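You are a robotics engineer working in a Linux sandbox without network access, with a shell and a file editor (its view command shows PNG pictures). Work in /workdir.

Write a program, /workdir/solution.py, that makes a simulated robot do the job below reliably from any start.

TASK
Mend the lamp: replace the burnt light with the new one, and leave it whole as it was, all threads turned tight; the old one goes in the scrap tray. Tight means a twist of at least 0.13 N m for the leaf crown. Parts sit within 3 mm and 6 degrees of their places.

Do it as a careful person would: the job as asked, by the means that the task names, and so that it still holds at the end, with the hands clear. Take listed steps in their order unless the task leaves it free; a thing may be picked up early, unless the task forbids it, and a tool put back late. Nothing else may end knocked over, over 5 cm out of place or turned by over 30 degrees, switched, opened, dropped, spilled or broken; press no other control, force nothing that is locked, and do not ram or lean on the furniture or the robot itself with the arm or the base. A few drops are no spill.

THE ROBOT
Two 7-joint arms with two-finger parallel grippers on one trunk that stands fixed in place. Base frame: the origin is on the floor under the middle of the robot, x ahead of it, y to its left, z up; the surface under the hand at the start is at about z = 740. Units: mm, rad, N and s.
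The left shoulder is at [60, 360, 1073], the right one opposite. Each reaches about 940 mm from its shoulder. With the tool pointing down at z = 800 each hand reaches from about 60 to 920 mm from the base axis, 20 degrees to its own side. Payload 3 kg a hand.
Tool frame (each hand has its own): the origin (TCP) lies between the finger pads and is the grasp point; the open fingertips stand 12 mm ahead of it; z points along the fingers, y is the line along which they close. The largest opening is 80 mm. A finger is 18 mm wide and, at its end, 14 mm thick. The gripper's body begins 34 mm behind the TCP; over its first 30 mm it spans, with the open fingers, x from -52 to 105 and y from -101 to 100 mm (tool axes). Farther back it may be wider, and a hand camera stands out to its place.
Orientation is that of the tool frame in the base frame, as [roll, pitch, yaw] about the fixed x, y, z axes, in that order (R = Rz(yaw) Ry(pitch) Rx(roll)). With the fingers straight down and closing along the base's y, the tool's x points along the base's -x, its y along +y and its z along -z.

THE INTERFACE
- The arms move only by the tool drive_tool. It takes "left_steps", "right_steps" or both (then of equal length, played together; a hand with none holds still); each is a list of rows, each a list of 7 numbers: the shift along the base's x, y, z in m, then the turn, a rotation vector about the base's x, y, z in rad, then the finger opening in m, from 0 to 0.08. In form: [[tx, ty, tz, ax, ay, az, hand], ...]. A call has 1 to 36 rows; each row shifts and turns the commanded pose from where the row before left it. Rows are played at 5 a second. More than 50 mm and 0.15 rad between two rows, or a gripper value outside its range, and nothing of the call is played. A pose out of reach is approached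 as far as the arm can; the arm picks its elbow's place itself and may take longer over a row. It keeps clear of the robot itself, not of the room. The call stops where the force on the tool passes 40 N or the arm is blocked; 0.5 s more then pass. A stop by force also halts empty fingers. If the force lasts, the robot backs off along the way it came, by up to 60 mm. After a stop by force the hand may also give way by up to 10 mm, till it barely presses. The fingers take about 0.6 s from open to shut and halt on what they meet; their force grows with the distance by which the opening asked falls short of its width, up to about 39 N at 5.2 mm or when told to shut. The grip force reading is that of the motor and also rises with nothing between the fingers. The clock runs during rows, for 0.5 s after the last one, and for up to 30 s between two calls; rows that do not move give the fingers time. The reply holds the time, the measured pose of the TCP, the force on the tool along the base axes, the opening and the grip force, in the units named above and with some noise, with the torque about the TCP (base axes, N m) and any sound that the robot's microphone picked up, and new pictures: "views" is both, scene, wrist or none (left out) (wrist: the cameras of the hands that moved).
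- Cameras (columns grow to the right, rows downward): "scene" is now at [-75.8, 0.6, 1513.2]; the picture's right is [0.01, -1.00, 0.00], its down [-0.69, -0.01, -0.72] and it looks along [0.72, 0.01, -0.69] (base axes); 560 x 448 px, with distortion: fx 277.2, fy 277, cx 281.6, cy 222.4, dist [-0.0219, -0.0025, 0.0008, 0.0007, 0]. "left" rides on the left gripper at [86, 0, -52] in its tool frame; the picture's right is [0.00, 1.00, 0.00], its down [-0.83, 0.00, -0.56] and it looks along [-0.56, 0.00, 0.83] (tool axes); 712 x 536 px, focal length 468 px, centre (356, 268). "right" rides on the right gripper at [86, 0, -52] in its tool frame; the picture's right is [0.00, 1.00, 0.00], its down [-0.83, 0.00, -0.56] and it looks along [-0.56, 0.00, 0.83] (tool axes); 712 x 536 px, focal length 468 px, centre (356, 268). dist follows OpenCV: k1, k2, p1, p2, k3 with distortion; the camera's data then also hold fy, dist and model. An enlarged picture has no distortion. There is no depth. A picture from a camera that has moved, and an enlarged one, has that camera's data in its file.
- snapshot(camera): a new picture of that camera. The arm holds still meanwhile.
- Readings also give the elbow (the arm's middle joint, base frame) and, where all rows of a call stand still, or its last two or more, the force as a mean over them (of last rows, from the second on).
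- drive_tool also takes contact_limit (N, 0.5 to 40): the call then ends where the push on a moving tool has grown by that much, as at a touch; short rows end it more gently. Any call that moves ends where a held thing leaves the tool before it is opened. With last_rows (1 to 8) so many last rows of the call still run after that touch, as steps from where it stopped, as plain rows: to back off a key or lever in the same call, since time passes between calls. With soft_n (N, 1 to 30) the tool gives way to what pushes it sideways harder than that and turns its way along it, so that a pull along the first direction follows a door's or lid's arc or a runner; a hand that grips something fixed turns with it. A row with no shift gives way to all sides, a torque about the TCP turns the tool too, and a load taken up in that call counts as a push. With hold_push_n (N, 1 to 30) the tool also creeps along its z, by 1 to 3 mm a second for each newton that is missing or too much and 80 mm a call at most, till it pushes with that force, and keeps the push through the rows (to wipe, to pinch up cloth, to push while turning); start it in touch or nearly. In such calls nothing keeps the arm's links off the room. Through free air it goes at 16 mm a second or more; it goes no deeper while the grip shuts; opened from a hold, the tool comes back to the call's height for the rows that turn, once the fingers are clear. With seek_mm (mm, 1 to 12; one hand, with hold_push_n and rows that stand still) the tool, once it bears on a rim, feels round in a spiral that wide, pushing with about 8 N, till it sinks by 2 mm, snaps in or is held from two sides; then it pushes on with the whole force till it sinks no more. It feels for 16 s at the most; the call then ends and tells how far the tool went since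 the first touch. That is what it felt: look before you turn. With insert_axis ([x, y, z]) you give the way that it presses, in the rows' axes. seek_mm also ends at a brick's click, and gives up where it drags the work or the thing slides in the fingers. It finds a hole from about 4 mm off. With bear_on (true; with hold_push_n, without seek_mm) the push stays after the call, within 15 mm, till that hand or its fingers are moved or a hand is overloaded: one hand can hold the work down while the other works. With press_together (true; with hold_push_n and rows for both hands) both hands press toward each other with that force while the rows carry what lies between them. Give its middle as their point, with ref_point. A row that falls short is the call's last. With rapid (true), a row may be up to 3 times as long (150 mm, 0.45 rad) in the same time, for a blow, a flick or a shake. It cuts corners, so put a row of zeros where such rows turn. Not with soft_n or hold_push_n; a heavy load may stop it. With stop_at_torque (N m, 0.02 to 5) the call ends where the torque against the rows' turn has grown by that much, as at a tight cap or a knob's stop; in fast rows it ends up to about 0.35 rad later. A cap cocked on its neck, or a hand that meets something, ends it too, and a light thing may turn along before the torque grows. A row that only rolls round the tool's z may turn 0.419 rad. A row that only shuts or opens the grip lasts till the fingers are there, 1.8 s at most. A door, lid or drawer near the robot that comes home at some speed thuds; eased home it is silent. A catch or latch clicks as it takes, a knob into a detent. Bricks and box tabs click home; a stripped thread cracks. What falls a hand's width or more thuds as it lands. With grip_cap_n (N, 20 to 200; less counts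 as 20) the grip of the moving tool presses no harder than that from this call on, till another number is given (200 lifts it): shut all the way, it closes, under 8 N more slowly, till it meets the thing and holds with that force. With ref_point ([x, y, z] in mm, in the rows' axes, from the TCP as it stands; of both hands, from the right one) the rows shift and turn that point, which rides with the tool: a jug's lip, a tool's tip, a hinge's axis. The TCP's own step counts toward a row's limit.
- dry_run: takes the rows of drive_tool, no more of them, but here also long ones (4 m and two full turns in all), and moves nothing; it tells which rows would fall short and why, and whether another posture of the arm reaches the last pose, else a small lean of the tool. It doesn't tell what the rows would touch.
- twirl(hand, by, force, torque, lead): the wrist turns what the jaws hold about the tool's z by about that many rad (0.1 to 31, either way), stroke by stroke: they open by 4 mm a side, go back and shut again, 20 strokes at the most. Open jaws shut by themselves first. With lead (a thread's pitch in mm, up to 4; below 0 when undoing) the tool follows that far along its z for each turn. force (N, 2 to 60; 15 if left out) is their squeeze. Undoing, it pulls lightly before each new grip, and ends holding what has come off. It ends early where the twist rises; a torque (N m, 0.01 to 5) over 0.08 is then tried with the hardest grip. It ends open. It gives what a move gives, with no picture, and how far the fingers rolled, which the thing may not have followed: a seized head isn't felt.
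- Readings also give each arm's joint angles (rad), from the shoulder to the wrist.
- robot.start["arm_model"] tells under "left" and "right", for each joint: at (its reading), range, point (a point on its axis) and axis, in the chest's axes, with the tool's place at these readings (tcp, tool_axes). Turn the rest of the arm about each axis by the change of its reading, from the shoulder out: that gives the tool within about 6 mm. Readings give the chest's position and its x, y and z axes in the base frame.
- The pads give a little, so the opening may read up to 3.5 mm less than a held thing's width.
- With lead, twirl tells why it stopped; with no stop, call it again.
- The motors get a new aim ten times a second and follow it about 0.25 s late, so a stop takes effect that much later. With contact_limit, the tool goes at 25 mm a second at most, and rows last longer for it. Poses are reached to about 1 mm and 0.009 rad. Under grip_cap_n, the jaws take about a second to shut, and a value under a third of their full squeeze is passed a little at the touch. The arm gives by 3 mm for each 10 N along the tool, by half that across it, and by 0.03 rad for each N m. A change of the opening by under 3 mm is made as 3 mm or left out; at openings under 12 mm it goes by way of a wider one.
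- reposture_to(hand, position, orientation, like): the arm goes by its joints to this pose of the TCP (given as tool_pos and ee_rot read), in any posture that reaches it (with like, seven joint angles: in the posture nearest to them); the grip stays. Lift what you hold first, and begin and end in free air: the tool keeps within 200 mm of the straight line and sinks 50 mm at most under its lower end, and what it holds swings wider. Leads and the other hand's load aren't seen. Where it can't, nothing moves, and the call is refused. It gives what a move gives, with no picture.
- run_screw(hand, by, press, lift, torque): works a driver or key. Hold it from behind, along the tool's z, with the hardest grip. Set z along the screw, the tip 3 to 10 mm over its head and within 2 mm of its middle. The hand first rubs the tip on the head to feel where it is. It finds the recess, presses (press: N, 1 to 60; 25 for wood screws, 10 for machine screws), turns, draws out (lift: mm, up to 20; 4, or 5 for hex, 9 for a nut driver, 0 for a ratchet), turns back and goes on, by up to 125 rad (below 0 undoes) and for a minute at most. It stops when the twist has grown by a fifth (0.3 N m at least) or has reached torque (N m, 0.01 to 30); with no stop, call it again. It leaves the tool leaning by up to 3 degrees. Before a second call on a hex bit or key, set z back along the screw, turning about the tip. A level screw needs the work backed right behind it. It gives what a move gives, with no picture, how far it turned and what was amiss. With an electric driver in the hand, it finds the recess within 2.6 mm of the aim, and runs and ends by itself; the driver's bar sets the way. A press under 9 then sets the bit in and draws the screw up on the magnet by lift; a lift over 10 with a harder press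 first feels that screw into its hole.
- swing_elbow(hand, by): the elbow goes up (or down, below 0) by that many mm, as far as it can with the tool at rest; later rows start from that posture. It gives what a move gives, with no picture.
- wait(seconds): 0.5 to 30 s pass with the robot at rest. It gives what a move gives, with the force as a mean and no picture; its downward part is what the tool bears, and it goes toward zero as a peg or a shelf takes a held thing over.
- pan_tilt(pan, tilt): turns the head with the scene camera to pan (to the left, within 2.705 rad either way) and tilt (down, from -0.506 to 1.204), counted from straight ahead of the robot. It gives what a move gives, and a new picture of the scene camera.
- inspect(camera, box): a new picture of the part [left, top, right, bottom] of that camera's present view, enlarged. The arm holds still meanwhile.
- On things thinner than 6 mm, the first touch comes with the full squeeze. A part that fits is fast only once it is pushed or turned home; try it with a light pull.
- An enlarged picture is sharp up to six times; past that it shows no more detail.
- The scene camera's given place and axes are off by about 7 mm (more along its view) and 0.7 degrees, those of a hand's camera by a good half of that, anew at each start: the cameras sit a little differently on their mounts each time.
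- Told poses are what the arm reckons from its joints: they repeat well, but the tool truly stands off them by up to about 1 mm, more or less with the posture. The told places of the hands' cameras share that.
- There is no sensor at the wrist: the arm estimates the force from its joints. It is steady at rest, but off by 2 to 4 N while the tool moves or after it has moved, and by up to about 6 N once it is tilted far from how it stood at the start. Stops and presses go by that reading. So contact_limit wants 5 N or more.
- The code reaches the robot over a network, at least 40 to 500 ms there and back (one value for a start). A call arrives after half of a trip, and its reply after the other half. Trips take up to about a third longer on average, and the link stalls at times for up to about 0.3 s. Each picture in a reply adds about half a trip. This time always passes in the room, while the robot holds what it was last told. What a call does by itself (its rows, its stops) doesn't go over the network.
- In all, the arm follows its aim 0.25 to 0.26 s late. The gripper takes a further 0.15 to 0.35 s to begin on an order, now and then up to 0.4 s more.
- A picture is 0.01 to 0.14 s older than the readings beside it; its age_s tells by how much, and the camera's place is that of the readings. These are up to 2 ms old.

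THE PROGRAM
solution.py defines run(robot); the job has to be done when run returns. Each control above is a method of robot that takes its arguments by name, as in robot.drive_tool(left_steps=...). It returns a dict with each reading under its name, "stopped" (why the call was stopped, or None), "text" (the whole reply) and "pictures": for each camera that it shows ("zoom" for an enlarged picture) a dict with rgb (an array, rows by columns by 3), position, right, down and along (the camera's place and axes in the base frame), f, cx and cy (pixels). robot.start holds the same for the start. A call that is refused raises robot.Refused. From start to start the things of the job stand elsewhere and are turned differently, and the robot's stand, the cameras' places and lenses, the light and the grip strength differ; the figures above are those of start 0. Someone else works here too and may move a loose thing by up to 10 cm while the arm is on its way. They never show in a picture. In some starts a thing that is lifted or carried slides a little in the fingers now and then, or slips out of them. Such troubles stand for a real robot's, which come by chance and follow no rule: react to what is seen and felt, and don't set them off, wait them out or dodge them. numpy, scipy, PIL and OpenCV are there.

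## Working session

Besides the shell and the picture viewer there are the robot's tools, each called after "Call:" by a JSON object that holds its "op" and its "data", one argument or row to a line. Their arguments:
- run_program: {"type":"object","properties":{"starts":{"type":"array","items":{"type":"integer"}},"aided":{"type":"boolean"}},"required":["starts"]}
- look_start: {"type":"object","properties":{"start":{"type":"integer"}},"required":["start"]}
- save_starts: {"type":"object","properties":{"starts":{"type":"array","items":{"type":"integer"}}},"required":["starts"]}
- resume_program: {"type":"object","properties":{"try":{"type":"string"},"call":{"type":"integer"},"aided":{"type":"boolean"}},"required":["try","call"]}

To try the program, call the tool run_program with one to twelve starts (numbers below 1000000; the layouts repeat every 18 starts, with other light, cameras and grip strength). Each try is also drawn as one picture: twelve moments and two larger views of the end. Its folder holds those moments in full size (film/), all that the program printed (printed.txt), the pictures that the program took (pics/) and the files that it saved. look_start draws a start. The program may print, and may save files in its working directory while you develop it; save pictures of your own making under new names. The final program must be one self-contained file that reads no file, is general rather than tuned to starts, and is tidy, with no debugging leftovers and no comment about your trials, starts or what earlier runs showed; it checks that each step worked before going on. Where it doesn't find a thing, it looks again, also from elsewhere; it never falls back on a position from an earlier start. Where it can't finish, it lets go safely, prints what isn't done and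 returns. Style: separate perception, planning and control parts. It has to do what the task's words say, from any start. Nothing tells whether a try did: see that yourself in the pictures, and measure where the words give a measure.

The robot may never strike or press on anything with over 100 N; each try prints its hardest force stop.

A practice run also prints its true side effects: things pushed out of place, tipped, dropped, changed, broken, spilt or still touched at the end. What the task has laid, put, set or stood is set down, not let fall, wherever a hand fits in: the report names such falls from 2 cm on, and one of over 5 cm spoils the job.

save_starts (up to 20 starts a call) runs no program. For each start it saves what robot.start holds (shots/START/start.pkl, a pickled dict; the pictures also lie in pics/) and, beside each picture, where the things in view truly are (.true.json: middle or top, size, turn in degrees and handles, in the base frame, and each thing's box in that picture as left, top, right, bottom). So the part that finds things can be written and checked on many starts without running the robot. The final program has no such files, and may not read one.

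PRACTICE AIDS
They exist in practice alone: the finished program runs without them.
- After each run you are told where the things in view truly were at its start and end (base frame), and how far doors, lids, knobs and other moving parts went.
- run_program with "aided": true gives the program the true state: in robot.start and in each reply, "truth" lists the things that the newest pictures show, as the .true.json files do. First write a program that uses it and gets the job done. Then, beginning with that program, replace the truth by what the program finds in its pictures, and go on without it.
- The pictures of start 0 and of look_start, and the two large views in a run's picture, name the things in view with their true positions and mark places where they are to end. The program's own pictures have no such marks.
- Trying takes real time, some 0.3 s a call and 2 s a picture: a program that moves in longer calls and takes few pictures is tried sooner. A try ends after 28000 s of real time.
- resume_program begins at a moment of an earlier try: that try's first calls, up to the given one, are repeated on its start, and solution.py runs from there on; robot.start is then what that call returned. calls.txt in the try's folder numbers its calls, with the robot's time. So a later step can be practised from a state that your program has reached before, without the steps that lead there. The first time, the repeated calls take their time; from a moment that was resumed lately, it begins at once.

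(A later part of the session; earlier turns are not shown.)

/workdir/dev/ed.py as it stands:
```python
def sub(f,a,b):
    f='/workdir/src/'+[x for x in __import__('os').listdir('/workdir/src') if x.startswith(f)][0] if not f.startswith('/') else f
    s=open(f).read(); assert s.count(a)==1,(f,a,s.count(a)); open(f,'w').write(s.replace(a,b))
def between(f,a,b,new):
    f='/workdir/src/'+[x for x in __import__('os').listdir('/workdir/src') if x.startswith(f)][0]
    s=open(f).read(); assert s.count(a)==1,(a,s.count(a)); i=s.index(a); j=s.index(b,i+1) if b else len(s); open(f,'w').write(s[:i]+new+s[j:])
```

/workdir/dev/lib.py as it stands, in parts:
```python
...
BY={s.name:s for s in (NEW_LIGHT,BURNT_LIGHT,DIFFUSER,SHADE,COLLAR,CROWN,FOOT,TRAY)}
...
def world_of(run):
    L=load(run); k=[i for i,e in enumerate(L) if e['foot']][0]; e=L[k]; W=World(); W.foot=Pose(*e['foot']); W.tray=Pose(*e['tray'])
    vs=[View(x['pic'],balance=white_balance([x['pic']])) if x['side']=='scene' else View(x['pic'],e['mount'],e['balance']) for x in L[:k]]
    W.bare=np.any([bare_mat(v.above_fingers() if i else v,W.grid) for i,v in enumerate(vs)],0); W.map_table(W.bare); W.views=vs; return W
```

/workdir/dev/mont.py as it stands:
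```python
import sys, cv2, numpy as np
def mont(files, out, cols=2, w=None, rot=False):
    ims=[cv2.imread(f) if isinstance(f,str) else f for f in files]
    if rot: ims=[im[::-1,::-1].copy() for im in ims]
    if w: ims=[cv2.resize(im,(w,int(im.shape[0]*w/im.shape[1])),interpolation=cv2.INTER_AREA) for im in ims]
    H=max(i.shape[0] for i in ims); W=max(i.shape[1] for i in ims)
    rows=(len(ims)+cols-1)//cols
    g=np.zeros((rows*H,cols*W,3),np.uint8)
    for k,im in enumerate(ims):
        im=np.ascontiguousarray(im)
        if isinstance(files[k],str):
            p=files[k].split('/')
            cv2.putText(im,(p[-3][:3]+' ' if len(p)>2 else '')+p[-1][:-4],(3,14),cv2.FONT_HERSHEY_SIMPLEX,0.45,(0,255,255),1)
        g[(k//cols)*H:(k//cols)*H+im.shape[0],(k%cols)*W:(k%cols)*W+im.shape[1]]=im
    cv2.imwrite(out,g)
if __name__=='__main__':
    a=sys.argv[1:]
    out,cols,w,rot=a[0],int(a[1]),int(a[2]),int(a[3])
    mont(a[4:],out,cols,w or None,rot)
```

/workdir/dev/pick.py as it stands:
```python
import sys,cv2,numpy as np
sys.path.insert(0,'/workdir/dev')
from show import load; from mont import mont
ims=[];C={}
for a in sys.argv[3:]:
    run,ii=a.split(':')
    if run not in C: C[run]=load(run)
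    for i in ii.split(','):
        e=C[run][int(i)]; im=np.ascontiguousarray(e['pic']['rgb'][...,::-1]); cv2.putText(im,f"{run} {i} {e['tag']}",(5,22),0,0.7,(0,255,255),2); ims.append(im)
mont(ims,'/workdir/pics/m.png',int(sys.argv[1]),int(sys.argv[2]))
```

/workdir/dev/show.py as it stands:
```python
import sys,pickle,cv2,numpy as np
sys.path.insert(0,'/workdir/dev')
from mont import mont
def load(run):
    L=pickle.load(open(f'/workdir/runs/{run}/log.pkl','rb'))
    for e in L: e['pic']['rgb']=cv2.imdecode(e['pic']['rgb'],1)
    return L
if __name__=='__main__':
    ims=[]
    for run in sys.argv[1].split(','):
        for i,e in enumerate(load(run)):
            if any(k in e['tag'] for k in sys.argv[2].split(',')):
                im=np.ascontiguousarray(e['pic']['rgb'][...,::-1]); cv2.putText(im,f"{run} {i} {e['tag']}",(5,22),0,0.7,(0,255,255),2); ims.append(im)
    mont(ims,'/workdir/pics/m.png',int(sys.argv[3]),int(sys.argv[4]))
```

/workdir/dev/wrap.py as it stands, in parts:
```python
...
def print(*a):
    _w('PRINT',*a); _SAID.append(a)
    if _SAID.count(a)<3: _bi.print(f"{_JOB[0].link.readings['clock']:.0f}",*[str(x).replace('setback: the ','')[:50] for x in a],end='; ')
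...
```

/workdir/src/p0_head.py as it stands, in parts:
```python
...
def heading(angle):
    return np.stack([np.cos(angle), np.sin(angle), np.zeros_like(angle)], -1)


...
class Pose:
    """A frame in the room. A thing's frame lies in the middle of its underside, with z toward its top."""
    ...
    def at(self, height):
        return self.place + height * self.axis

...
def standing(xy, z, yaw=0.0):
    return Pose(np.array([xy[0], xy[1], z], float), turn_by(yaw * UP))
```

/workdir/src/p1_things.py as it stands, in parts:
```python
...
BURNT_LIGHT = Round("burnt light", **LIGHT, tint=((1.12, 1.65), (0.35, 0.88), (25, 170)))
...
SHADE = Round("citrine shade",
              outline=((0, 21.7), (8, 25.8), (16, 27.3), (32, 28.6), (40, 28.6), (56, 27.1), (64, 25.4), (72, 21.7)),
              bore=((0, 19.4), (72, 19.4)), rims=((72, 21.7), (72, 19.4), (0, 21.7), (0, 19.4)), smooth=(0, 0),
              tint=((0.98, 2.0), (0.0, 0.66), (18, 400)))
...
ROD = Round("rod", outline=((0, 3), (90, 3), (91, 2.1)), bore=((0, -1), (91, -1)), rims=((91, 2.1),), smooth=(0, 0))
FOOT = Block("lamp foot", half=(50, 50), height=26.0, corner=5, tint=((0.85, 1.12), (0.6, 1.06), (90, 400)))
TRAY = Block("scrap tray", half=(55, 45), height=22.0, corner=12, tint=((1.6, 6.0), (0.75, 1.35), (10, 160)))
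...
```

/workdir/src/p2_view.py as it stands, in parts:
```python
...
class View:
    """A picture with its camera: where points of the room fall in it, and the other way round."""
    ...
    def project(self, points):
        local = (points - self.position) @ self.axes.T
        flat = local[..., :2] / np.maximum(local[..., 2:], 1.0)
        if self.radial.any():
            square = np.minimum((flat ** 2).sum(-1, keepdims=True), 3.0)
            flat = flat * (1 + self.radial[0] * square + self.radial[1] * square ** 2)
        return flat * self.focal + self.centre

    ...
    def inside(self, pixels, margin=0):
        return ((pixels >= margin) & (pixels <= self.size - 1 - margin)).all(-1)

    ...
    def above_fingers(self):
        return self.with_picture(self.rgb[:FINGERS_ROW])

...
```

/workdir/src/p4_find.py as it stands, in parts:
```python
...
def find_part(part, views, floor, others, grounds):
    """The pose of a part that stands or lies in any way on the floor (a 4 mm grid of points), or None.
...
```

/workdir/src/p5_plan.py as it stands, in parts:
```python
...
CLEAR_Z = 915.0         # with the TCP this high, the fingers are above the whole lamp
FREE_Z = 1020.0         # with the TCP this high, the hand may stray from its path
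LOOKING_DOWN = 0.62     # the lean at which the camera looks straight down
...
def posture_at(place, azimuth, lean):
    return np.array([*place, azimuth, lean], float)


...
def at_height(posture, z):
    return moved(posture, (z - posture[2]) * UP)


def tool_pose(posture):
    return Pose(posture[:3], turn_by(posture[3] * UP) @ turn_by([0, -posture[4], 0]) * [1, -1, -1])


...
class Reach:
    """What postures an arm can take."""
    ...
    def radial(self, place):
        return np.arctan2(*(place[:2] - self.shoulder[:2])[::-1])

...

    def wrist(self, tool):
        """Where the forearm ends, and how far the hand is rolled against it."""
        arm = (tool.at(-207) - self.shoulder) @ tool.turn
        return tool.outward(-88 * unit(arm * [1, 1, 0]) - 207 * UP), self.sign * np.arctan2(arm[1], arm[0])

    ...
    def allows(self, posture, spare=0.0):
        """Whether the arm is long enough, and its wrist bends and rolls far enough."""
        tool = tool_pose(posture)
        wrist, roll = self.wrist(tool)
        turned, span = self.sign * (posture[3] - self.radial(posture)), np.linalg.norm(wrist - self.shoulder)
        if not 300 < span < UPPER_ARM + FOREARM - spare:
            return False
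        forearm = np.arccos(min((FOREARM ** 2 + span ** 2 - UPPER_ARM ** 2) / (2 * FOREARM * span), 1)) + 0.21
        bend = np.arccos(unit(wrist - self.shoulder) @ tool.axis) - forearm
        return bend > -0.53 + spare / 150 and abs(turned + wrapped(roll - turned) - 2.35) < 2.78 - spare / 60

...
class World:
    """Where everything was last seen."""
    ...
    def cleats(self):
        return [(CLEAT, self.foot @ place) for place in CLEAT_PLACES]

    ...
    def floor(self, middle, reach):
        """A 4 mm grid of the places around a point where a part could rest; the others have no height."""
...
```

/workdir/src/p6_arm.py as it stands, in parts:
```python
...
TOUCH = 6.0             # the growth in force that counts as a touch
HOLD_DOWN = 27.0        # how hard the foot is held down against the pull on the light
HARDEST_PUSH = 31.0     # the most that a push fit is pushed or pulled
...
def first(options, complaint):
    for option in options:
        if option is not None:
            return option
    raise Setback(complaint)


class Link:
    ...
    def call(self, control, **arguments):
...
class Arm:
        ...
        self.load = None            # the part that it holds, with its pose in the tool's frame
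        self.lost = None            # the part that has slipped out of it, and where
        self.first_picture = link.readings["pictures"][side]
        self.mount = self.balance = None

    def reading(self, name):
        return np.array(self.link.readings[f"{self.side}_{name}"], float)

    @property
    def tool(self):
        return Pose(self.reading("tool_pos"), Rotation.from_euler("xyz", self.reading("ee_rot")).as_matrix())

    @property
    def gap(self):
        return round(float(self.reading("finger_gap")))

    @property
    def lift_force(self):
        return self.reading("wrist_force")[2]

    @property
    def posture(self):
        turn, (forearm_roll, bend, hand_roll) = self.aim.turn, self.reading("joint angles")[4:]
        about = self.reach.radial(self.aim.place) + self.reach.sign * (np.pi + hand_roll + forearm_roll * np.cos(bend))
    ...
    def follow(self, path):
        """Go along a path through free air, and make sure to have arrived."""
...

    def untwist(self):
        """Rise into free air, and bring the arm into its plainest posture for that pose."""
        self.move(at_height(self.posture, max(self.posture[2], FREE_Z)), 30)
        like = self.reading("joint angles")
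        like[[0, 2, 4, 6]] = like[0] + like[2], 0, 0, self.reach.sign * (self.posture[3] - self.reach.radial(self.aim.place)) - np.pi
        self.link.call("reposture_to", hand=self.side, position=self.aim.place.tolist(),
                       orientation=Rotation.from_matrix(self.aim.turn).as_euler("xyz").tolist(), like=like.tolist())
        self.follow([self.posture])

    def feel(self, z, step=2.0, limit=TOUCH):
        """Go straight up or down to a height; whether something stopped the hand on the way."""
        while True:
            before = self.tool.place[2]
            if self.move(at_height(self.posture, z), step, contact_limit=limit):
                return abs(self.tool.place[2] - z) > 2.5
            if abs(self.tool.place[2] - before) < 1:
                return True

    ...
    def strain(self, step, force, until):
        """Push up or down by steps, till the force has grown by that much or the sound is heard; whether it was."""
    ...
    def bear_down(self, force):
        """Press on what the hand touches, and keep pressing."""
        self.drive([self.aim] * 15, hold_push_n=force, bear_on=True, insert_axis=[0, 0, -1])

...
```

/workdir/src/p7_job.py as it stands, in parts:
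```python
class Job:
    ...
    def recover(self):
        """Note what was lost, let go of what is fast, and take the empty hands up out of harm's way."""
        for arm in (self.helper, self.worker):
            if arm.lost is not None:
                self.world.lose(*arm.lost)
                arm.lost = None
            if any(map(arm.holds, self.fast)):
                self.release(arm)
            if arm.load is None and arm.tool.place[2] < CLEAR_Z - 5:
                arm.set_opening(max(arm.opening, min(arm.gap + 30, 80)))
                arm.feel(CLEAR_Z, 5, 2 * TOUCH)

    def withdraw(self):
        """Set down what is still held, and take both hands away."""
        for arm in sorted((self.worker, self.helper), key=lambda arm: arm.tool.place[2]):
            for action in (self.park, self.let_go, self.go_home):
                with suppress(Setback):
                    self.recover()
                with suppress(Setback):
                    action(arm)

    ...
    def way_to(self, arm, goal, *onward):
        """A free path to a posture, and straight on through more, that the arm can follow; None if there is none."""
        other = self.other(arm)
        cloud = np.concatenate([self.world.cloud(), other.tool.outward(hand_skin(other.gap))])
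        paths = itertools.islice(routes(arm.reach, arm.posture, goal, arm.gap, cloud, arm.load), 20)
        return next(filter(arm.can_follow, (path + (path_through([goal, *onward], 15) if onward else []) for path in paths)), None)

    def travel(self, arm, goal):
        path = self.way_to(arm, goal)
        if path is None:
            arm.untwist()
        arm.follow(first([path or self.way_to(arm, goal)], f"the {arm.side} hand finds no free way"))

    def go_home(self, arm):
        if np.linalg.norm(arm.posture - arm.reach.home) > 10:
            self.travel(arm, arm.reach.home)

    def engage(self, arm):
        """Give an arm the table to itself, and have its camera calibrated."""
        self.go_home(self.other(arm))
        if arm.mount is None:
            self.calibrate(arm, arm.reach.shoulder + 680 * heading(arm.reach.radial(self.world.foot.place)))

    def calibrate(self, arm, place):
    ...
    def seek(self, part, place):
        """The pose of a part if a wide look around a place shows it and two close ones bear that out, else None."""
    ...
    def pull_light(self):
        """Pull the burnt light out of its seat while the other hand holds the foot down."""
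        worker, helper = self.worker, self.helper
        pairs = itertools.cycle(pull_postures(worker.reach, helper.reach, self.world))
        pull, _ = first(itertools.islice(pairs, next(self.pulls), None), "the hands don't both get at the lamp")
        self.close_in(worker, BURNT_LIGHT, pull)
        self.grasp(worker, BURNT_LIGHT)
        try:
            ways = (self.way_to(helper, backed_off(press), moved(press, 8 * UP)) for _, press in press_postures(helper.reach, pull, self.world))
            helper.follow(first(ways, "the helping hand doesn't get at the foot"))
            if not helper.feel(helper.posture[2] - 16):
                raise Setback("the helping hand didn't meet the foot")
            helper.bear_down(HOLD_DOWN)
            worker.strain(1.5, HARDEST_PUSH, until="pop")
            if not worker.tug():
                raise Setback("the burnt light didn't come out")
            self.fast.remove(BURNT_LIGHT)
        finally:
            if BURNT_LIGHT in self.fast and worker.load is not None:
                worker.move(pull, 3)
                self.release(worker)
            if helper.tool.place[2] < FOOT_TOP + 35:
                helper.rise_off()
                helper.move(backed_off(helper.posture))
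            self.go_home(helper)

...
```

```bash
cd /workdir; cat > dev/f.sh <<'E'
#!/bin/bash
# f.sh run pattern before after [width] [max]: compact log excerpt (J=1 keeps joints)
echo "== $1"; grep -m${6:-1} -B$3 -A$4 -- "$2" /workdir/runs/$1/log.txt | grep -v "${SKIP:-views_of>travel\|views_of>look}" | sed -E 's/, /,/g; s/^ *//; s/ e \[[^]]*\]//; s/ Mz [-0-9.]*//; s/stops so far: [^|]*//; s/stopped in row/row/; s/ \((left|right) hand\)//; s/; the commanded[^Q]*//; s/(left|right) hand out of reach,approached as far as the arm can: row[ 0-9,]*/SHORT/; s/\(1 is at the shoulder\)//; s/another posture of the arm reaches the last pose/other posture/; s/(left|right) hand would fall short: row[ 0-9,]*//;'"$([ -z "$J" ] && echo 's/ Q \[.*//' || echo 's/(Q \[[^]]*\]).*/\1/')" | cut -c1-${5:-150}
E
chmod +x dev/f.sh; J=1 SKIP=xxx dev/f.sh 020_start9 "fell short" 14 12 250 | grep -v "SEE\|PIC"; J=1 dev/f.sh 020_start10 "fell short" 8 6 250
```

```text
== 020_start9
#312 508 l views_of>travel [650.4,315.1,967.6] -0.08 0.614 F [0.0,-2.3,1.4] g 79.7 
#315 509 l views_of>travel [626.7,274.0,968.1] -0.15 0.614 F [0.4,-1.7,0.6] g 79.7 
#318 513 l views_of>travel [574.1,244.9,838.0] -0.22 0.613 F [0.9,-2.0,0.9] g 79.7 
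#321 515 l views_of>travel [585.3,403.6,837.6] 0.08 0.614 F [0.5,-1.5,1.2] g 79.7 
#323 525 l close_in>set_opening [585.4,403.2,837.7] 0.08 0.614 F [0.4,-1.7,1.2] g 74.8 
#325 528 l close_in>travel [654.0,319.3,849.6] -0.07 0.304 F [0.8,-2.0,0.2] g 74.8 
#326 529 l close_in>travel [653.9,319.4,849.6] -0.07 0.305 F [0.8,-2.0,0.3] g 74.8 SHORT(row 1: joint 5,6 at its end ; short by 5.0 mm and 0.017 rad) | 
PRINT setback: the left arm fell short
#327 530 l recover>set_opening [653.8,319.4,849.3] -0.07 0.309 F [0.1,-1.5,-0.3] g 79.7 
#328 531 l recover>feel [652.1,319.8,862.8] -0.07 0.32 F [0.9,-2.2,-0.6] g 79.7 SHORT(row 4: joint 5,6 at its end ; short by 6.0 mm and 0.017 rad) | 
PRINT setback: the left arm fell short
#329 533 l recover>feel [650.6,319.7,875.6] -0.07 0.337 F [1.1,-1.0,0.3] g 79.7 SHORT(row 4: joint 5,6 at its end ; short by 6.0 mm and 0.017 rad) | 
PRINT setback: the left arm fell short
#330 534 l recover>feel [649.0,319.5,888.8] -0.07 0.346 F [0.4,-1.6,0.9] g 79.7 SHORT(row 4: joint 5,6 at its end ; short by 7.0 mm and 0.017 rad) | 
PRINT setback: the left arm fell short
#331 536 l recover>feel [647.1,319.7,900.0] -0.07 0.355 F [0.4,-2.9,-0.8] g 79.7 SHORT(row 4: joint 5,6 at its end ; short by 6.0 mm and 0.017 rad) | 
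PRINT setback: the left arm fell short
#332 537 l recover>feel [645.8,320.1,908.8] -0.07 0.368 F [1.2,-1.4,-0.8] g 79.7 SHORT(row 3: joint 5,6 at its end ; short by 6.0 mm and 0.017 rad) | 
PRINT setback: the left arm fell short
#333 539 l recover>feel [645.9,320.0,915.1] -0.07 0.377 F [1.2,-1.8,-0.7] g 79.7 
== 020_start10
DRY left (row 3: joint 5,6 at its end ; short by 8.0 mm and 0.035 rad; other posture)
DRY left (row 4: joint 5,6 at its end ; short by 35.0 mm and 0.017 rad; other posture)
DRY left (row 2: joint 5,6 at its end ; short by 20.0 mm and 0.035 rad; other posture)
DRY left (row 3: joint 5,6 at its end ; short by 9.0 mm and 0.017 rad; other posture)
DRY left (row 3: joint 5,6 at its end ; short by 13.0 mm and 0.0 rad; other posture)
DRY left (row 3: joint 5,6 at its end ; short by 13.0 mm and 0.0 rad; other posture)
DRY left (row 4: joint 5,6 at its end ; short by 35.0 mm and 0.017 rad; other posture)
#344 516 l travel>untwist [557.9,281.9,940.6] -0.15 0.312 F [-3.0,0.8,-0.8] g 55.0 SHORT(row 4: joint 5,6 at its end ; short by 21.0 mm and 0.017 rad) Q [0.503,0.34,-0.438,1.962,-2.85,-0.574,-0.267]
PRINT setback: the left arm fell short
#345 517 l thread>lift [558.0,281.8,940.5] -0.15 0.312 F [-3.2,0.8,-0.7] g 55.0  Q [0.503,0.339,-0.438,1.962,-2.848,-0.574,-0.267]
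DRY left (row 1: joint 5,6 at its end ; short by 22.0 mm and 0.017 rad; other posture)
DRY left (row 1: joint 5,6 at its end ; short by 32.0 mm and 0.07 rad; other posture)
DRY left (row 1: joint 5,6 at its end ; short by 22.0 mm and 0.017 rad; other posture)
DRY left (row 1: joint 5,6 at its end ; short by 32.0 mm and 0.07 rad; other posture)
DRY left (row 2: joint 5,6 at its end ; short by 33.0 mm and 0.017 rad; other posture)
```

```bash
cd /workdir; J=1 dev/f.sh 020_start4 "reposture_to was refused" 26 1 330 | cut -c1-260 | uniq; cat dev/t_way.py
```

```text
== 020_start4
#316 542 l scrap>lift [786.2,163.2,791.6] -1.47 0.717 F [0.5,0.4,-3.1] g 26.4  Q [2.674,-1.244,-2.285,1.407,-0.133,0.654,1.667]
#317 546 l lift>feel [785.7,162.3,887.8] -1.47 0.717 F [0.9,1.2,-2.1] g 26.4  Q [2.613,-1.082,-2.213,1.484,-0.108,0.733,1.744]
#318 PIC 56 scrap>lift>look_in_hand>look
SEE pose_in_hand burnt light [785.9,159.8,870.3] tilt 0.1  ERR [-0.1,-0.2] z 871.0 tilt 0 ag [0.74] 0.3s
SEE sight_foot lamp foot [786.1,160.7,740.0] tilt 0.0  ERR [0.1,0.7] z 740.0 tilt 0 ag [] 0.0s
DRY left (row 12: joint 1 at its end ; short by 10.0 mm and 0.14 rad; other posture)
DRY left (row 12: joint 1 at its end ; short by 11.0 mm and 0.157 rad; other posture)
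DRY left (row 12: joint 1 at its end ; short by 14.0 mm and 0.192 rad; other posture)
DRY left (row 12: joint 1 at its end ; short by 10.0 mm and 0.14 rad; other posture)
DRY left (row 13: joint 1 at its end ; short by 11.0 mm and 0.157 rad; other posture)
DRY left (row 13: joint 1 at its end ; short by 14.0 mm and 0.192 rad; other posture)
DRY left (row 3: joint 1,7 at its end ; short by 14.0 mm and 0.105 rad; other posture)
DRY left (row 4: joint 1,7 at its end ; short by 14.0 mm and 0.105 rad; other posture)
DRY left (row 14: joint 1 at its end ; short by 14.0 mm and 0.192 rad; other posture)
DRY left (row 3: joint 1,7 at its end ; short by 14.0 mm and 0.105 rad; other posture)
DRY left (row 4: joint 1,7 at its end ; short by 14.0 mm and 0.105 rad; other posture)
DRY left (row 28: joint 1,2 at its end ; short by 43.0 mm and 0.122 rad; other posture)
DRY left (row 3: joint 1,7 at its end ; short by 14.0 mm and 0.105 rad; other posture)
DRY left (row 28: joint 1,2 at its end ; short by 47.0 mm and 0.122 rad; other posture)
DRY left (row 28: joint 1,2 at its end ; short by 33.0 mm and 0.087 rad; other posture)
DRY left (row 4: joint 1,7 at its end ; short by 14.0 mm and 0.105 rad; other posture)
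DRY left (row 28: joint 1,2 at its end ; short by 30.0 mm and 0.105 rad; other posture)
DRY left (row 29: joint 1,2 at its end ; short by 43.0 mm and 0.122 rad; other posture)
#339 555 l travel>untwist [785.4,162.3,1019.3] -1.47 0.716 F [0.4,0.6,-2.5] g 26.4  Q [2.557,-0.911,-2.108,1.454,-0.068,0.904,1.84]
PRINT setback: reposture_to was refused: it found no way there; nothing moved
DRY left (row 12: joint 1 at its end ; short by 15.0 mm and 0.192 rad; other posture)
from lib import *
for f in sys.argv[1:]:
    sign,start,goal,gap,cloud,load=pickle.load(open(f,'rb')); reach=Reach('left' if sign>0 else 'right')
    print(f,start,goal,load and load[0],'allows goal',reach.allows(goal,-4),'clear',round(reach.clearance(start,gap,cloud),1),round(reach.clearance(goal,gap,cloud),1))
    for z in (900,950):
        P=path_through([start,at_height(start,z),at_height(goal,z),goal],30)
        print('  ',z,''.join('.' if reach.allows(p,-4) else 'X' for p in P),[round(reach.clearance(p,gap,cloud)) for p in P])
    if load:
        part=BY[load[0]]; pose=tool_pose(goal)@Pose(*load[1:]); pts=pose.inward(cloud); d=np.hypot(*pts.T[:2]); print('   nearest',cloud[d.argmin()],d.min())
```

```bash
cd /workdir/dev && python - <<'E'
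from ed import *
between('p6','    def untwist(self','    def feel(self','''    def untwist(self):
        """From free air, go by the joints to the arm's plainest posture."""
        turned = np.clip(self.reach.sign * (self.posture[3] - self.reach.radial(self.aim.place)), 0.5, 4.2)
        posture = self.reach.neutral(self.posture, turned, 0)
        like = [-self.reach.sign * self.reach.radial(posture), 0, 0, 2.2, 0, 0.95, turned - np.pi]
        reply = self.link.call("reposture_to", hand=self.side, position=posture[:3].tolist(), like=np.array(like).tolist(),
                               orientation=Rotation.from_matrix(tool_pose(posture).turn).as_euler("xyz").tolist())
        self.aim = self.tool if reply["stopped"] else tool_pose(posture)
        self.follow([self.posture])

''')
sub('p6','''    @property
    def held_pose(self):''','''    @property
    def twisted(self):
        """Whether the shoulder or the wrist has flipped over, so that a joint will soon be at its end."""
        joints = self.reading("joint angles")
        return abs(joints[2]) > 1.8 or abs(joints[4]) > 2.3 and joints[5] < -0.25

    @property
    def held_pose(self):''')
sub('p5','''    def wrist(self, tool):''','''    def neutral(self, place, turned, lean):
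        """A posture high up, toward a place, where the upper arm stands upright and every joint can swing round."""
        azimuth = self.radial(place) + self.sign * turned
        middle = standing(self.shoulder + 530 * heading(self.radial(place)), FREE_Z).place
        return posture_at(middle + 100 * np.sin(lean) * heading(azimuth), azimuth, lean)

    def turned(self, posture):
        """How far the hand is turned outward from straight ahead."""
        return self.sign * (posture[3] - self.radial(posture))

    def wrist(self, tool):''')
sub('p5','turned, span = self.sign * (posture[3] - self.radial(posture)), np','turned, span = self.turned(posture), np')
sub('p6','np.clip(self.reach.sign * (self.posture[3] - self.reach.radial(self.aim.place)), 0.5, 4.2)','np.clip(self.reach.turned(self.posture), 0.5, 4.2)')
between('p7','    def travel(self','    def go_home','''    def travel(self, arm, goal):
        """Go to a posture by a free way, untwisting the arm if its joints hinder it."""
        path = self.way_to(arm, goal)
        if path is not None:
            arm.follow(path)
        if path is None or arm.twisted:
            self.untwist(arm)
            arm.follow(first([self.way_to(arm, goal)], f"the {arm.side} hand finds no free way"))

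    def untwist(self, arm):
        start = arm.posture
        goals = [arm.reach.neutral(start, arm.reach.turned(start), lean) for lean in (LOOKING_DOWN, 0)] + [at_height(start, FREE_Z)]
        arm.follow(first((self.way_to(arm, goal) for goal in goals), f"the {arm.side} hand finds no way up"))
        arm.untwist()

''')
sub('p7','''                arm.feel(CLEAR_Z, 5, 2 * TOUCH)

    def withdraw''','''                with suppress(Setback):
                    arm.feel(CLEAR_Z, 5, 2 * TOUCH)

    def withdraw''')
sub('p7','''            helper.bear_down(HOLD_DOWN)
            worker.strain(1.5, HARDEST_PUSH, until="pop")
''','''            with suppress(Setback):     # the jolt of the light coming free may stop an arm
                helper.bear_down(HOLD_DOWN)
                worker.strain(1.5, HARDEST_PUSH, until="pop")
''')
sub('p6','HOLD_DOWN = 27.0 ','HOLD_DOWN = 24.0 ')
E
cd /workdir; dev/f.sh 020_start3 "foot has moved" 16 3 | grep -v PIC; dev/f.sh 020_start5 "rose to" 0 0 200 3;  dev/f.sh 020_start1 "come to rest" 12 0 | grep -v PIC
```

```text
== 020_start3
#339 514 l close_in>feel [554.8,14.5,773.5] 2.56 -0.604 F [-1.1,0.5,3.1] g 75.1 
#340 514 l close_in>centre [554.8,14.6,773.7] 2.56 -0.604 F [-1.2,0.7,3.3] g 75.1 
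#341 516 l close_in>centre [553.8,15.4,773.7] 2.56 -0.604 F [-0.4,0.3,3.7] g 75.1 
#342 516 l close_in>centre [553.8,15.4,773.6] 2.56 -0.604 F [-0.2,0.2,3.6] g 75.1 
#343 518 l grasp>set_opening [554.3,15.4,773.6] 2.56 -0.604 F [0.0,-0.7,2.4] g 52.2 
SEE pose_in_hand citrine shade [617.5,-26.3,768.5] tilt 90.0  ERR [8.5,-4.4] z 737.0 tilt 90 ag [0.5] 0.8s
#345 521 l thread>lift [554.2,14.9,818.3] 2.56 -0.602 F [-0.9,0.9,0.3] g 52.2 
#347 527 l thread>travel [781.2,12.3,948.5] -0.44 0.965 F [0.1,2.6,1.4] g 51.9 
SEE pose_in_hand citrine shade [788.5,7.7,883.1] tilt 2.1  ERR [0.6,-0.4] z 883.0 tilt 0 ag [0.66] 1.0s
SEE sight_foot lamp foot None ag [] 0.1s
SEE sight_foot lamp foot [785.1,10.7,740.0] tilt 0.0  ERR [0.1,0.7] z 740.0 tilt 0 ag [] 0.1s
SEE find_on_rod citrine shade None ag [0.3] 0.2s
PRINT setback: the lamp's foot has moved
#352 532 l thread>lift [739.8,89.6,905.5] -0.38 0.621 F [0.0,0.3,0.8] g 51.9 
#354 534 l thread>travel [779.2,13.4,938.2] -0.45 0.927 F [0.8,1.4,2.4] g 51.9 
== 020_start5
#413 691 l screw_on>tighten [735.4,109.6,865.4] 3.03 -0.004 F [-0.5,-0.2,1.3] g 41.2 fingers rolled: 1.518 | strokes: 3 | stopped: the twist at the wrist rose to the torque asked for
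--
#417 706 l screw_on>tighten [735.1,110.0,865.2] -2.56 0.002 F [-0.7,-0.7,1.1] g 41.2 fingers rolled: 0.017 | strokes: 2 | stopped: the twist at the wrist rose to the torque asked for
== 020_start1
SEE pose_in_hand citrine shade [634.7,10.2,768.2] tilt 0.2  ERR [-1.2,0.2] z 768.0 tilt 0 ag [0.7] 0.8s
#119 176 l carry>lift [633.8,10.8,828.6] -0.54 0.297 F [0.8,0.3,-2.0] g 54.5 
#120 180 l lift>feel [633.8,10.6,932.0] -0.54 0.297 F [1.3,0.7,-5.4] g 54.5 
SEE pose_in_hand citrine shade [634.3,10.1,871.9] tilt 0.7  ERR [-1.3,0.1] z 872.0 tilt 0 ag [0.68] 0.8s
SEE sight_foot lamp foot [634.5,10.4,740.0] tilt 0.0  ERR [-0.5,0.4] z 740.0 tilt 0 ag [] 0.1s
#123 184 l carry>travel [704.4,164.9,839.5] -0.29 0.304 F [2.0,0.3,-3.9] g 54.2 
SEE pose_in_hand citrine shade [705.2,164.1,780.0] tilt 0.4  ERR [-1.6,-0.8] z 780.0 tilt 0 ag [0.73] 0.8s
#126 188 l set_down>travel [705.1,165.2,813.6] -0.29 0.304 F [1.4,-0.4,-3.0] g 49.2 
#127 189 l set_down>feel [704.9,165.2,813.5] -0.29 0.302 F [1.4,0.3,-3.0] g 49.2 row 3: TOUCHQ [0.066,0.681,0.204,1.922,-0.407,0.267,-2.847] [319.9,32
PRINT setback: the citrine shade didn't come to rest where it should
```

```bash
cd /workdir; dev/f.sh 020_start8 "DROP burnt" 0 400 170 | grep "SEE\|PRINT\|DRY" | sed -E 's/DRY (left|right) \(row [0-9]+: ([^;]*);.*/DRY \1 \2/' | uniq -c | head -24; grep "PIC" runs/020_start12/log.txt | sed -n '37,50p' | cut -c1-60 | awk '{printf "%s ", $3}'; grep -A9 "DROP new" runs/020_start12/log.txt | grep PIC;  grep -A14 "DROP burnt" runs/020_start8/log.txt | grep PIC
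```

```text
      1 PRINT setback: the DROP burnt light [613.0,98.0,891.0]
      1 SEE sight_foot lamp foot [634.9,160.7,740.0] tilt 0.0  ERR [-0.1,0.7] z 740.0 tilt 0 ag [] 0.1s
      1 SEE find_on_rod burnt light None ag [0.06] 0.1s
      1 SEE find_part burnt light [623.4,122.8,768.1] tilt 0.0  ERR [0.4,0.8] z 768.0 tilt 0 ag [0.64] 0.3s
      1 SEE find_part burnt light None ag [] 0.2s
      1 SEE find_part burnt light [623.2,123.5,767.9] tilt 0.0  ERR [0.2,1.5] z 768.0 tilt 0 ag [0.81] 0.5s
      2 SEE find_part burnt light None ag [] 0.1s
      1 SEE find_part burnt light None ag [] 0.3s
      1 SEE find_part burnt light None ag [] 0.1s
      1 SEE find_part burnt light [299.4,443.2,753.4] tilt 85.4  ERR [-331.1,322.0] z 768.0 tilt 0 ag [0.46] 2.0s
      3 DRY right the arm would meet the robot's body
      6 DRY right the arm would meet the other arm
      2 DRY right the arm would meet the robot's body
      1 DRY right the arm would meet the other arm
      1 DRY right the arm would meet the robot's body
      5 DRY right the arm would meet the other arm
      1 DRY right the arm would meet the robot's body
      7 DRY right the arm would meet the other arm
      1 DRY right the arm would meet the robot's body
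     10 DRY right the arm would meet the other arm
      1 DRY right the arm would meet the robot's body
      2 DRY right the arm would meet the other arm
      1 PRINT setback: the right hand finds no free way
      1 SEE sight_foot lamp foot [634.7,160.3,740.0] tilt 0.0  ERR [-0.3,0.3] z 740.0 tilt 0 ag [] 0.1s
36 37 38 39 40 41 42 43 44 45 46 47 48 49 #218 PIC 35 locate>look_at_lamp>views_of>look
#221 PIC 36 locate>seek>views_of>look
#229 PIC 39 locate>look_at_lamp>views_of>look
#232 PIC 40 locate>seek>views_of>look
#235 PIC 41 locate>seek>views_of>look
#238 PIC 42 locate>seek>views_of>look
```

```bash
cd /workdir; python dev/pick.py 3 470 020_start12:36,37,38 020_start8:40,41,42
```

```text
(no output)
```

View /workdir/pics/m.png

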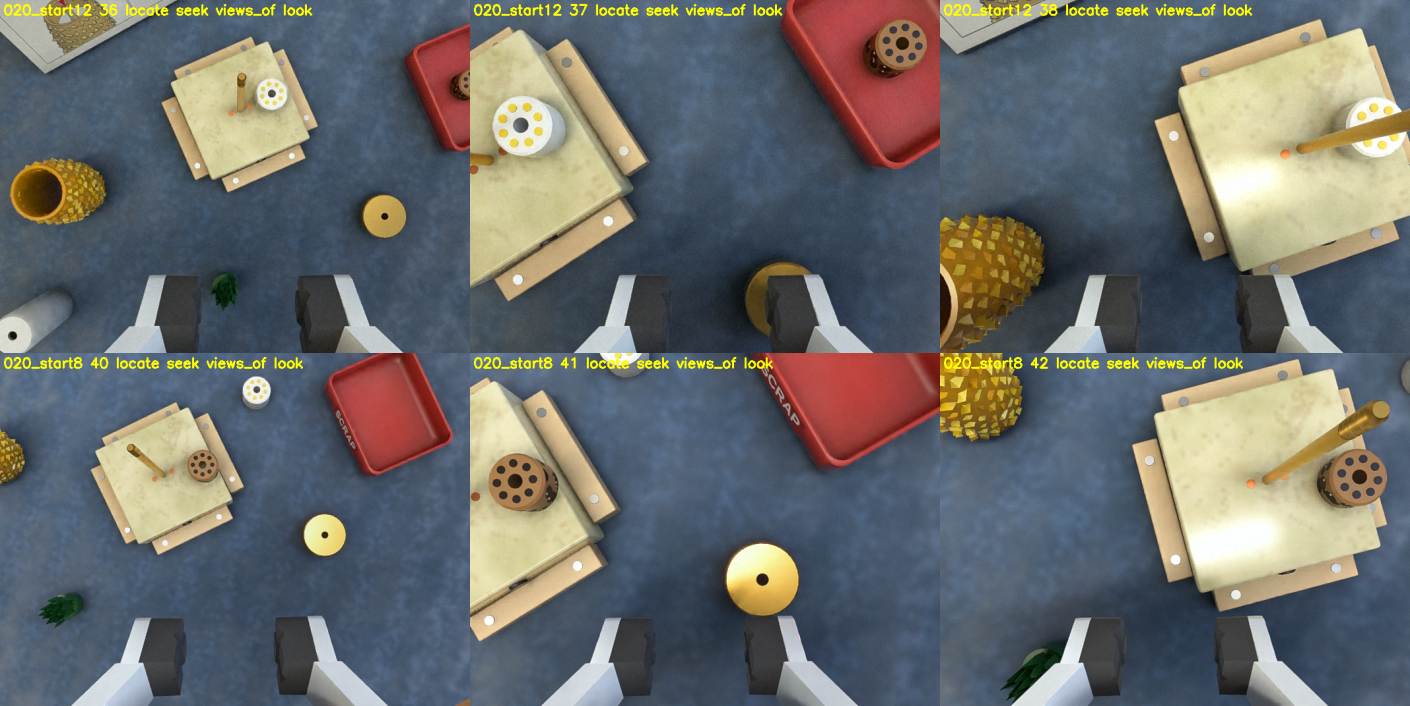

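```bash
cd /workdir; cat > dev/mk_seek.py <<'E'
# collect logged seek views into dev/seek.pkl (wide views and close pairs, with truth)
from lib import *
try: C=pickle.load(open('dev/seek.pkl','rb'))
except Exception: C=[]
done={c['run'] for c in C}
for f in sorted(glob.glob(f'runs/{sys.argv[1]}/log.pkl')):
    run=f.split('/')[1]
    if run in done: continue
    L=pickle.load(open(f,'rb')); W=world_of(run); prev=None; TR={}
    for i,e in enumerate(L):
        for t in e['truth'] or []:
            if 'centre' in t: TR[t['name']]=dict(t,i=i)
        if 'seek' not in e['tag'] or 'calibrate' in e['tag']: prev=None; continue
        miss=[n for n in ('new light','burnt light','frosted diffuser','citrine shade','brass collar','leaf crown') if n not in e['parts'] and not(e['load'] and e['load'][0]==n)][0]
        wide=e['pic']['position'][2]>1045
        if not wide and prev is None: prev=e; continue
        es=[e] if wide else [prev,e]; prev=None; t=TR.get(miss)
        C.append(dict(run=run,i=i,part=miss,wide=wide,pics=[(x['pic'],x['mount'],x['balance']) for x in es],parts=e['parts'],foot=e['foot'],tray=e['tray'],room=W.room,truth=t if t and t['i']>=i-(not wide) else None))
pickle.dump(C,open('dev/seek.pkl','wb')); print(len(C))
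E
python dev/mk_seek.py '01[348]*'; python dev/mk_seek.py '020*'; python - <<'E'
import pickle,collections
C=pickle.load(open('/workdir/dev/seek.pkl','rb'))
print(collections.Counter((c['part'],c['wide'],c['truth'] and ('up' if c['truth']['tilt']<10 else 'inv' if c['truth']['tilt']>170 else 'lie')) for c in C))
print([c['truth'] for c in C if c['truth'] and c['truth']['tilt']>20][0])
E
```

```text
144
Counter({('burnt light', np.True_, 'up'): 40, ('new light', np.True_, 'up'): 26, ('burnt light', np.False_, 'up'): 21, ('new light', np.False_, 'up'): 18, ('citrine shade', np.True_, 'lie'): 7, ('citrine shade', np.False_, 'lie'): 6, ('citrine shade', np.True_, 'up'): 4, ('brass collar', np.True_, 'up'): 3, ('brass collar', np.False_, 'up'): 3, ('new light', np.True_, 'lie'): 2, ('new light', np.False_, 'lie'): 2, ('citrine shade', np.False_, 'up'): 2, ('frosted diffuser', np.True_, 'up'): 2, ('frosted diffuser', np.False_, 'up'): 2, ('frosted diffuser', np.True_, 'lie'): 1, ('frosted diffuser', np.False_, 'lie'): 1, ('leaf crown', np.True_, 'lie'): 1, ('leaf crown', np.False_, 'lie'): 1, ('leaf crown', np.True_, 'up'): 1, ('leaf crown', np.False_, 'up'): 1})
{'name': 'new light', 'centre': [654.0, -67.0, 754.0], 'size': [28.0, 28.0, 15.0], 'yaw': 101.0, 'tilt': 33, 'foot_top_z': [739.0, 769.0], 'i': 37}Traceback (most recent call last):
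  File "/workdir/dev/mk_seek.py", line 9, in <module>
    L=pickle.load(open(f,'rb')); W=world_of(run); prev=None; TR={}
                                   ~~~~~~~~^^^^^
  File "/workdir/dev/lib.py", line 41, in world_of
    vs=[View(x['pic'],balance=white_balance([x['pic']])) if x['side']=='scene' else View(x['pic'],e['mount'],e['balance']) for x in L[:k]]
                                                                                    ~~~~^^^^^^^^^^^^^^^^^^^^^^^^^^^^^^^^^^
  File "src/p2_view.py", line 26, in __init__
    self.position = self.told.outward(mount[:3])
                                      ~~~~~^^^^
TypeError: 'NoneType' object is not subscriptable
```

```bash
cd /workdir; python - <<'E'
import sys; sys.path.insert(0,'dev')
from ed import *
sub('/workdir/dev/lib.py',"e=L[k]; W=World()","e=[x for x in L[k:] if x['side']=='left'][0]; W=World()")
E
python dev/mk_seek.py '01[348]*'; cat > dev/t_seek.py <<'E'
from lib import *
from multiprocessing import Pool
C=pickle.load(open('dev/seek.pkl','rb'))
AG=[]; _lr=looks_right
def looks_right(part,fit,views):
    ok=_lr(part,fit,views); AG.append((fit,ok)); return ok
def views_of(c):
    vs=[View(dict(p,rgb=cv2.imdecode(p['rgb'],1)),m,b) for p,m,b in c['pics']]
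    for v in vs: v.known={BY[k]:Pose(*p) for k,p in c['parts'].items()}
    return vs
def one(k):
    c=C[k]; part=BY[c['part']]; W=World(); W.foot,W.tray,W.room=Pose(*c['foot']),Pose(*c['tray']),c['room']; W.parts={BY[k]:Pose(*p) for k,p in c['parts'].items()}
    vs=views_of(c); cam=np.mean([v.position for v in vs],0); place=standing(cam+0.2*(cam[2]-740)*heading(Reach('left').radial(cam)),740).place
    t=c['truth']; reach=260 if c['wide'] else 45
    vis=bool(t) and abs(place[:2]-t['centre'][:2]).max()<reach and all(v.above_fingers().inside(v.project(np.array(t['centre'])),8) for v in vs)
    AG.clear(); t0=time.time()
    pose=find_part(part,vs,W.floor(place,reach),[*W.parts.items(),*W.cleats(),(ROD,W.rod)],[(FOOT,W.foot),(TRAY,W.tray)])
    ag=max([f for f,ok in AG if ok],key=lambda f:f.support).agreement if pose else 0
    if pose and t:
        err=np.linalg.norm(pose.at(part.height/2)-t['centre']); dt=abs(np.degrees(pose.tilt)-t['tilt'])
        if part in (SHADE,BURNT_LIGHT): dt=min(dt,abs(180-np.degrees(pose.tilt)-t['tilt']))
        res='ok' if err<4+3*c['wide'] and dt<8 else 'rough' if err<25 else 'FALSE'
    else: err=dt=0; res='FALSE' if pose else 'MISS' if vis else 'none'
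    return k,c['run'],c['i'],c['part'],'wide' if c['wide'] else 'close',res,round(ag,2),round(err,1),round(dt),t and t['tilt'],round(time.time()-t0,1)
if __name__=='__main__':
    import collections
    R=Pool(2).map(one,[int(a) for a in sys.argv[1:]] or range(len(C)),1)
    print(collections.Counter(r[4:6] for r in R))
    print('ok close',{p:sorted(float(r[6]) for r in R if r[3:6]==(p,'close','ok'))[:4] for p in {r[3] for r in R}})
    seen=collections.Counter()
    for r in R:
        seen[r[1],r[3:6]]+=1
        if r[5] not in('ok','none') and seen[r[1],r[3:6]]<3 or len(sys.argv)>1: print(*r)
E
time python dev/t_seek.py
```

```text
242multiprocessing.pool.RemoteTraceback: 
"""
Traceback (most recent call last):
  File "/workdir/dev/t_seek.py", line 18, in one
    ag=max([f for f,ok in AG if ok],key=lambda f:f.support).agreement if pose else 0
       ~~~^^^^^^^^^^^^^^^^^^^^^^^^^^^^^^^^^^^^^^^^^^^^^^^^^
ValueError: max() iterable argument is empty
"""

The above exception was the direct cause of the following exception:

Traceback (most recent call last):
  File "/workdir/dev/t_seek.py", line 27, in <module>
    R=Pool(2).map(one,[int(a) for a in sys.argv[1:]] or range(len(C)),1)
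ValueError: max() iterable argument is empty

real	2m19.832s
user	4m33.157s
sys	0m3.404s
```

```bash
cd /workdir; sed -i 's/^def views_of(c):/import lib; lib.looks_right=looks_right\ndef views_of(c):/' dev/t_seek.py; time python dev/t_seek.py
```

```text
Counter({('wide', 'ok'): 95, ('close', 'ok'): 75, ('close', 'MISS'): 21, ('wide', 'none'): 17, ('wide', 'FALSE'): 11, ('wide', 'MISS'): 10, ('close', 'none'): 6, ('wide', 'rough'): 6, ('close', 'rough'): 1})
ok close {'citrine shade': [0.71, 0.72, 0.74, 0.75], 'brass collar': [0.8, 0.86, 0.89, 0.9], 'leaf crown': [0.58, 0.65], 'new light': [0.64, 0.8, 0.83, 0.84], 'burnt light': [0.73, 0.8, 0.81, 0.83], 'frosted diffuser': [0.64, 0.64, 0.67, 0.69]}
3 020_start1 39 new light close rough 0.41 7.0 23 33 1.1
19 020_start12 36 new light wide rough 0.7 2.1 17 0 2.1
20 020_start12 38 new light close MISS 0 0 0 0 0.1
21 020_start12 39 new light wide rough 0.81 2.8 13 0 1.7
22 020_start12 41 new light close MISS 0 0 0 0 0.1
25 020_start12 44 new light wide FALSE 0.5 149.3 97 0 1.0
29 020_start12 54 new light wide FALSE 0.63 302.8 97 0 0.3
30 020_start2 6 new light wide FALSE 0.62 302.6 89 0 0.5
38 020_start3 52 citrine shade wide rough 0.68 12.1 1 90 0.5
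48 020_start4 37 citrine shade wide MISS 0 0 0 0 0.1
81 020_start8 42 burnt light close MISS 0 0 0 0 0.1
83 020_start8 45 burnt light close MISS 0 0 0 0 0.1
85 020_start8 47 burnt light wide MISS 0 0 0 0 0.3
86 020_start8 48 burnt light wide MISS 0 0 0 0 0.1
87 020_start8 49 burnt light wide FALSE 0.47 426.2 86 0 1.7
95 020_start8 61 burnt light wide FALSE 0.47 437.5 86 0 1.7
178 014_start20 6 new light wide FALSE 0.65 302.2 89 0 0.5
186 014_start22 6 new light wide rough 0.92 2.0 13 0 0.3
198 014_start25 8 new light wide rough 0.95 3.2 19 0 0.3
206 014_start52 6 new light wide rough 0.94 2.9 15 0 1.8
224 018_start32 30 burnt light wide FALSE 0.54 0 0 None 0.8
226 018_start32 33 burnt light wide FALSE 0.49 0 0 None 1.9
real	2m19.549s
user	4m35.327s
sys	0m0.855s
```

```bash
cd /workdir; python dev/pick.py 3 470 020_start1:38,39 020_start12:44 020_start2:6 020_start4:37 020_start8:49
```

```text
(no output)
```

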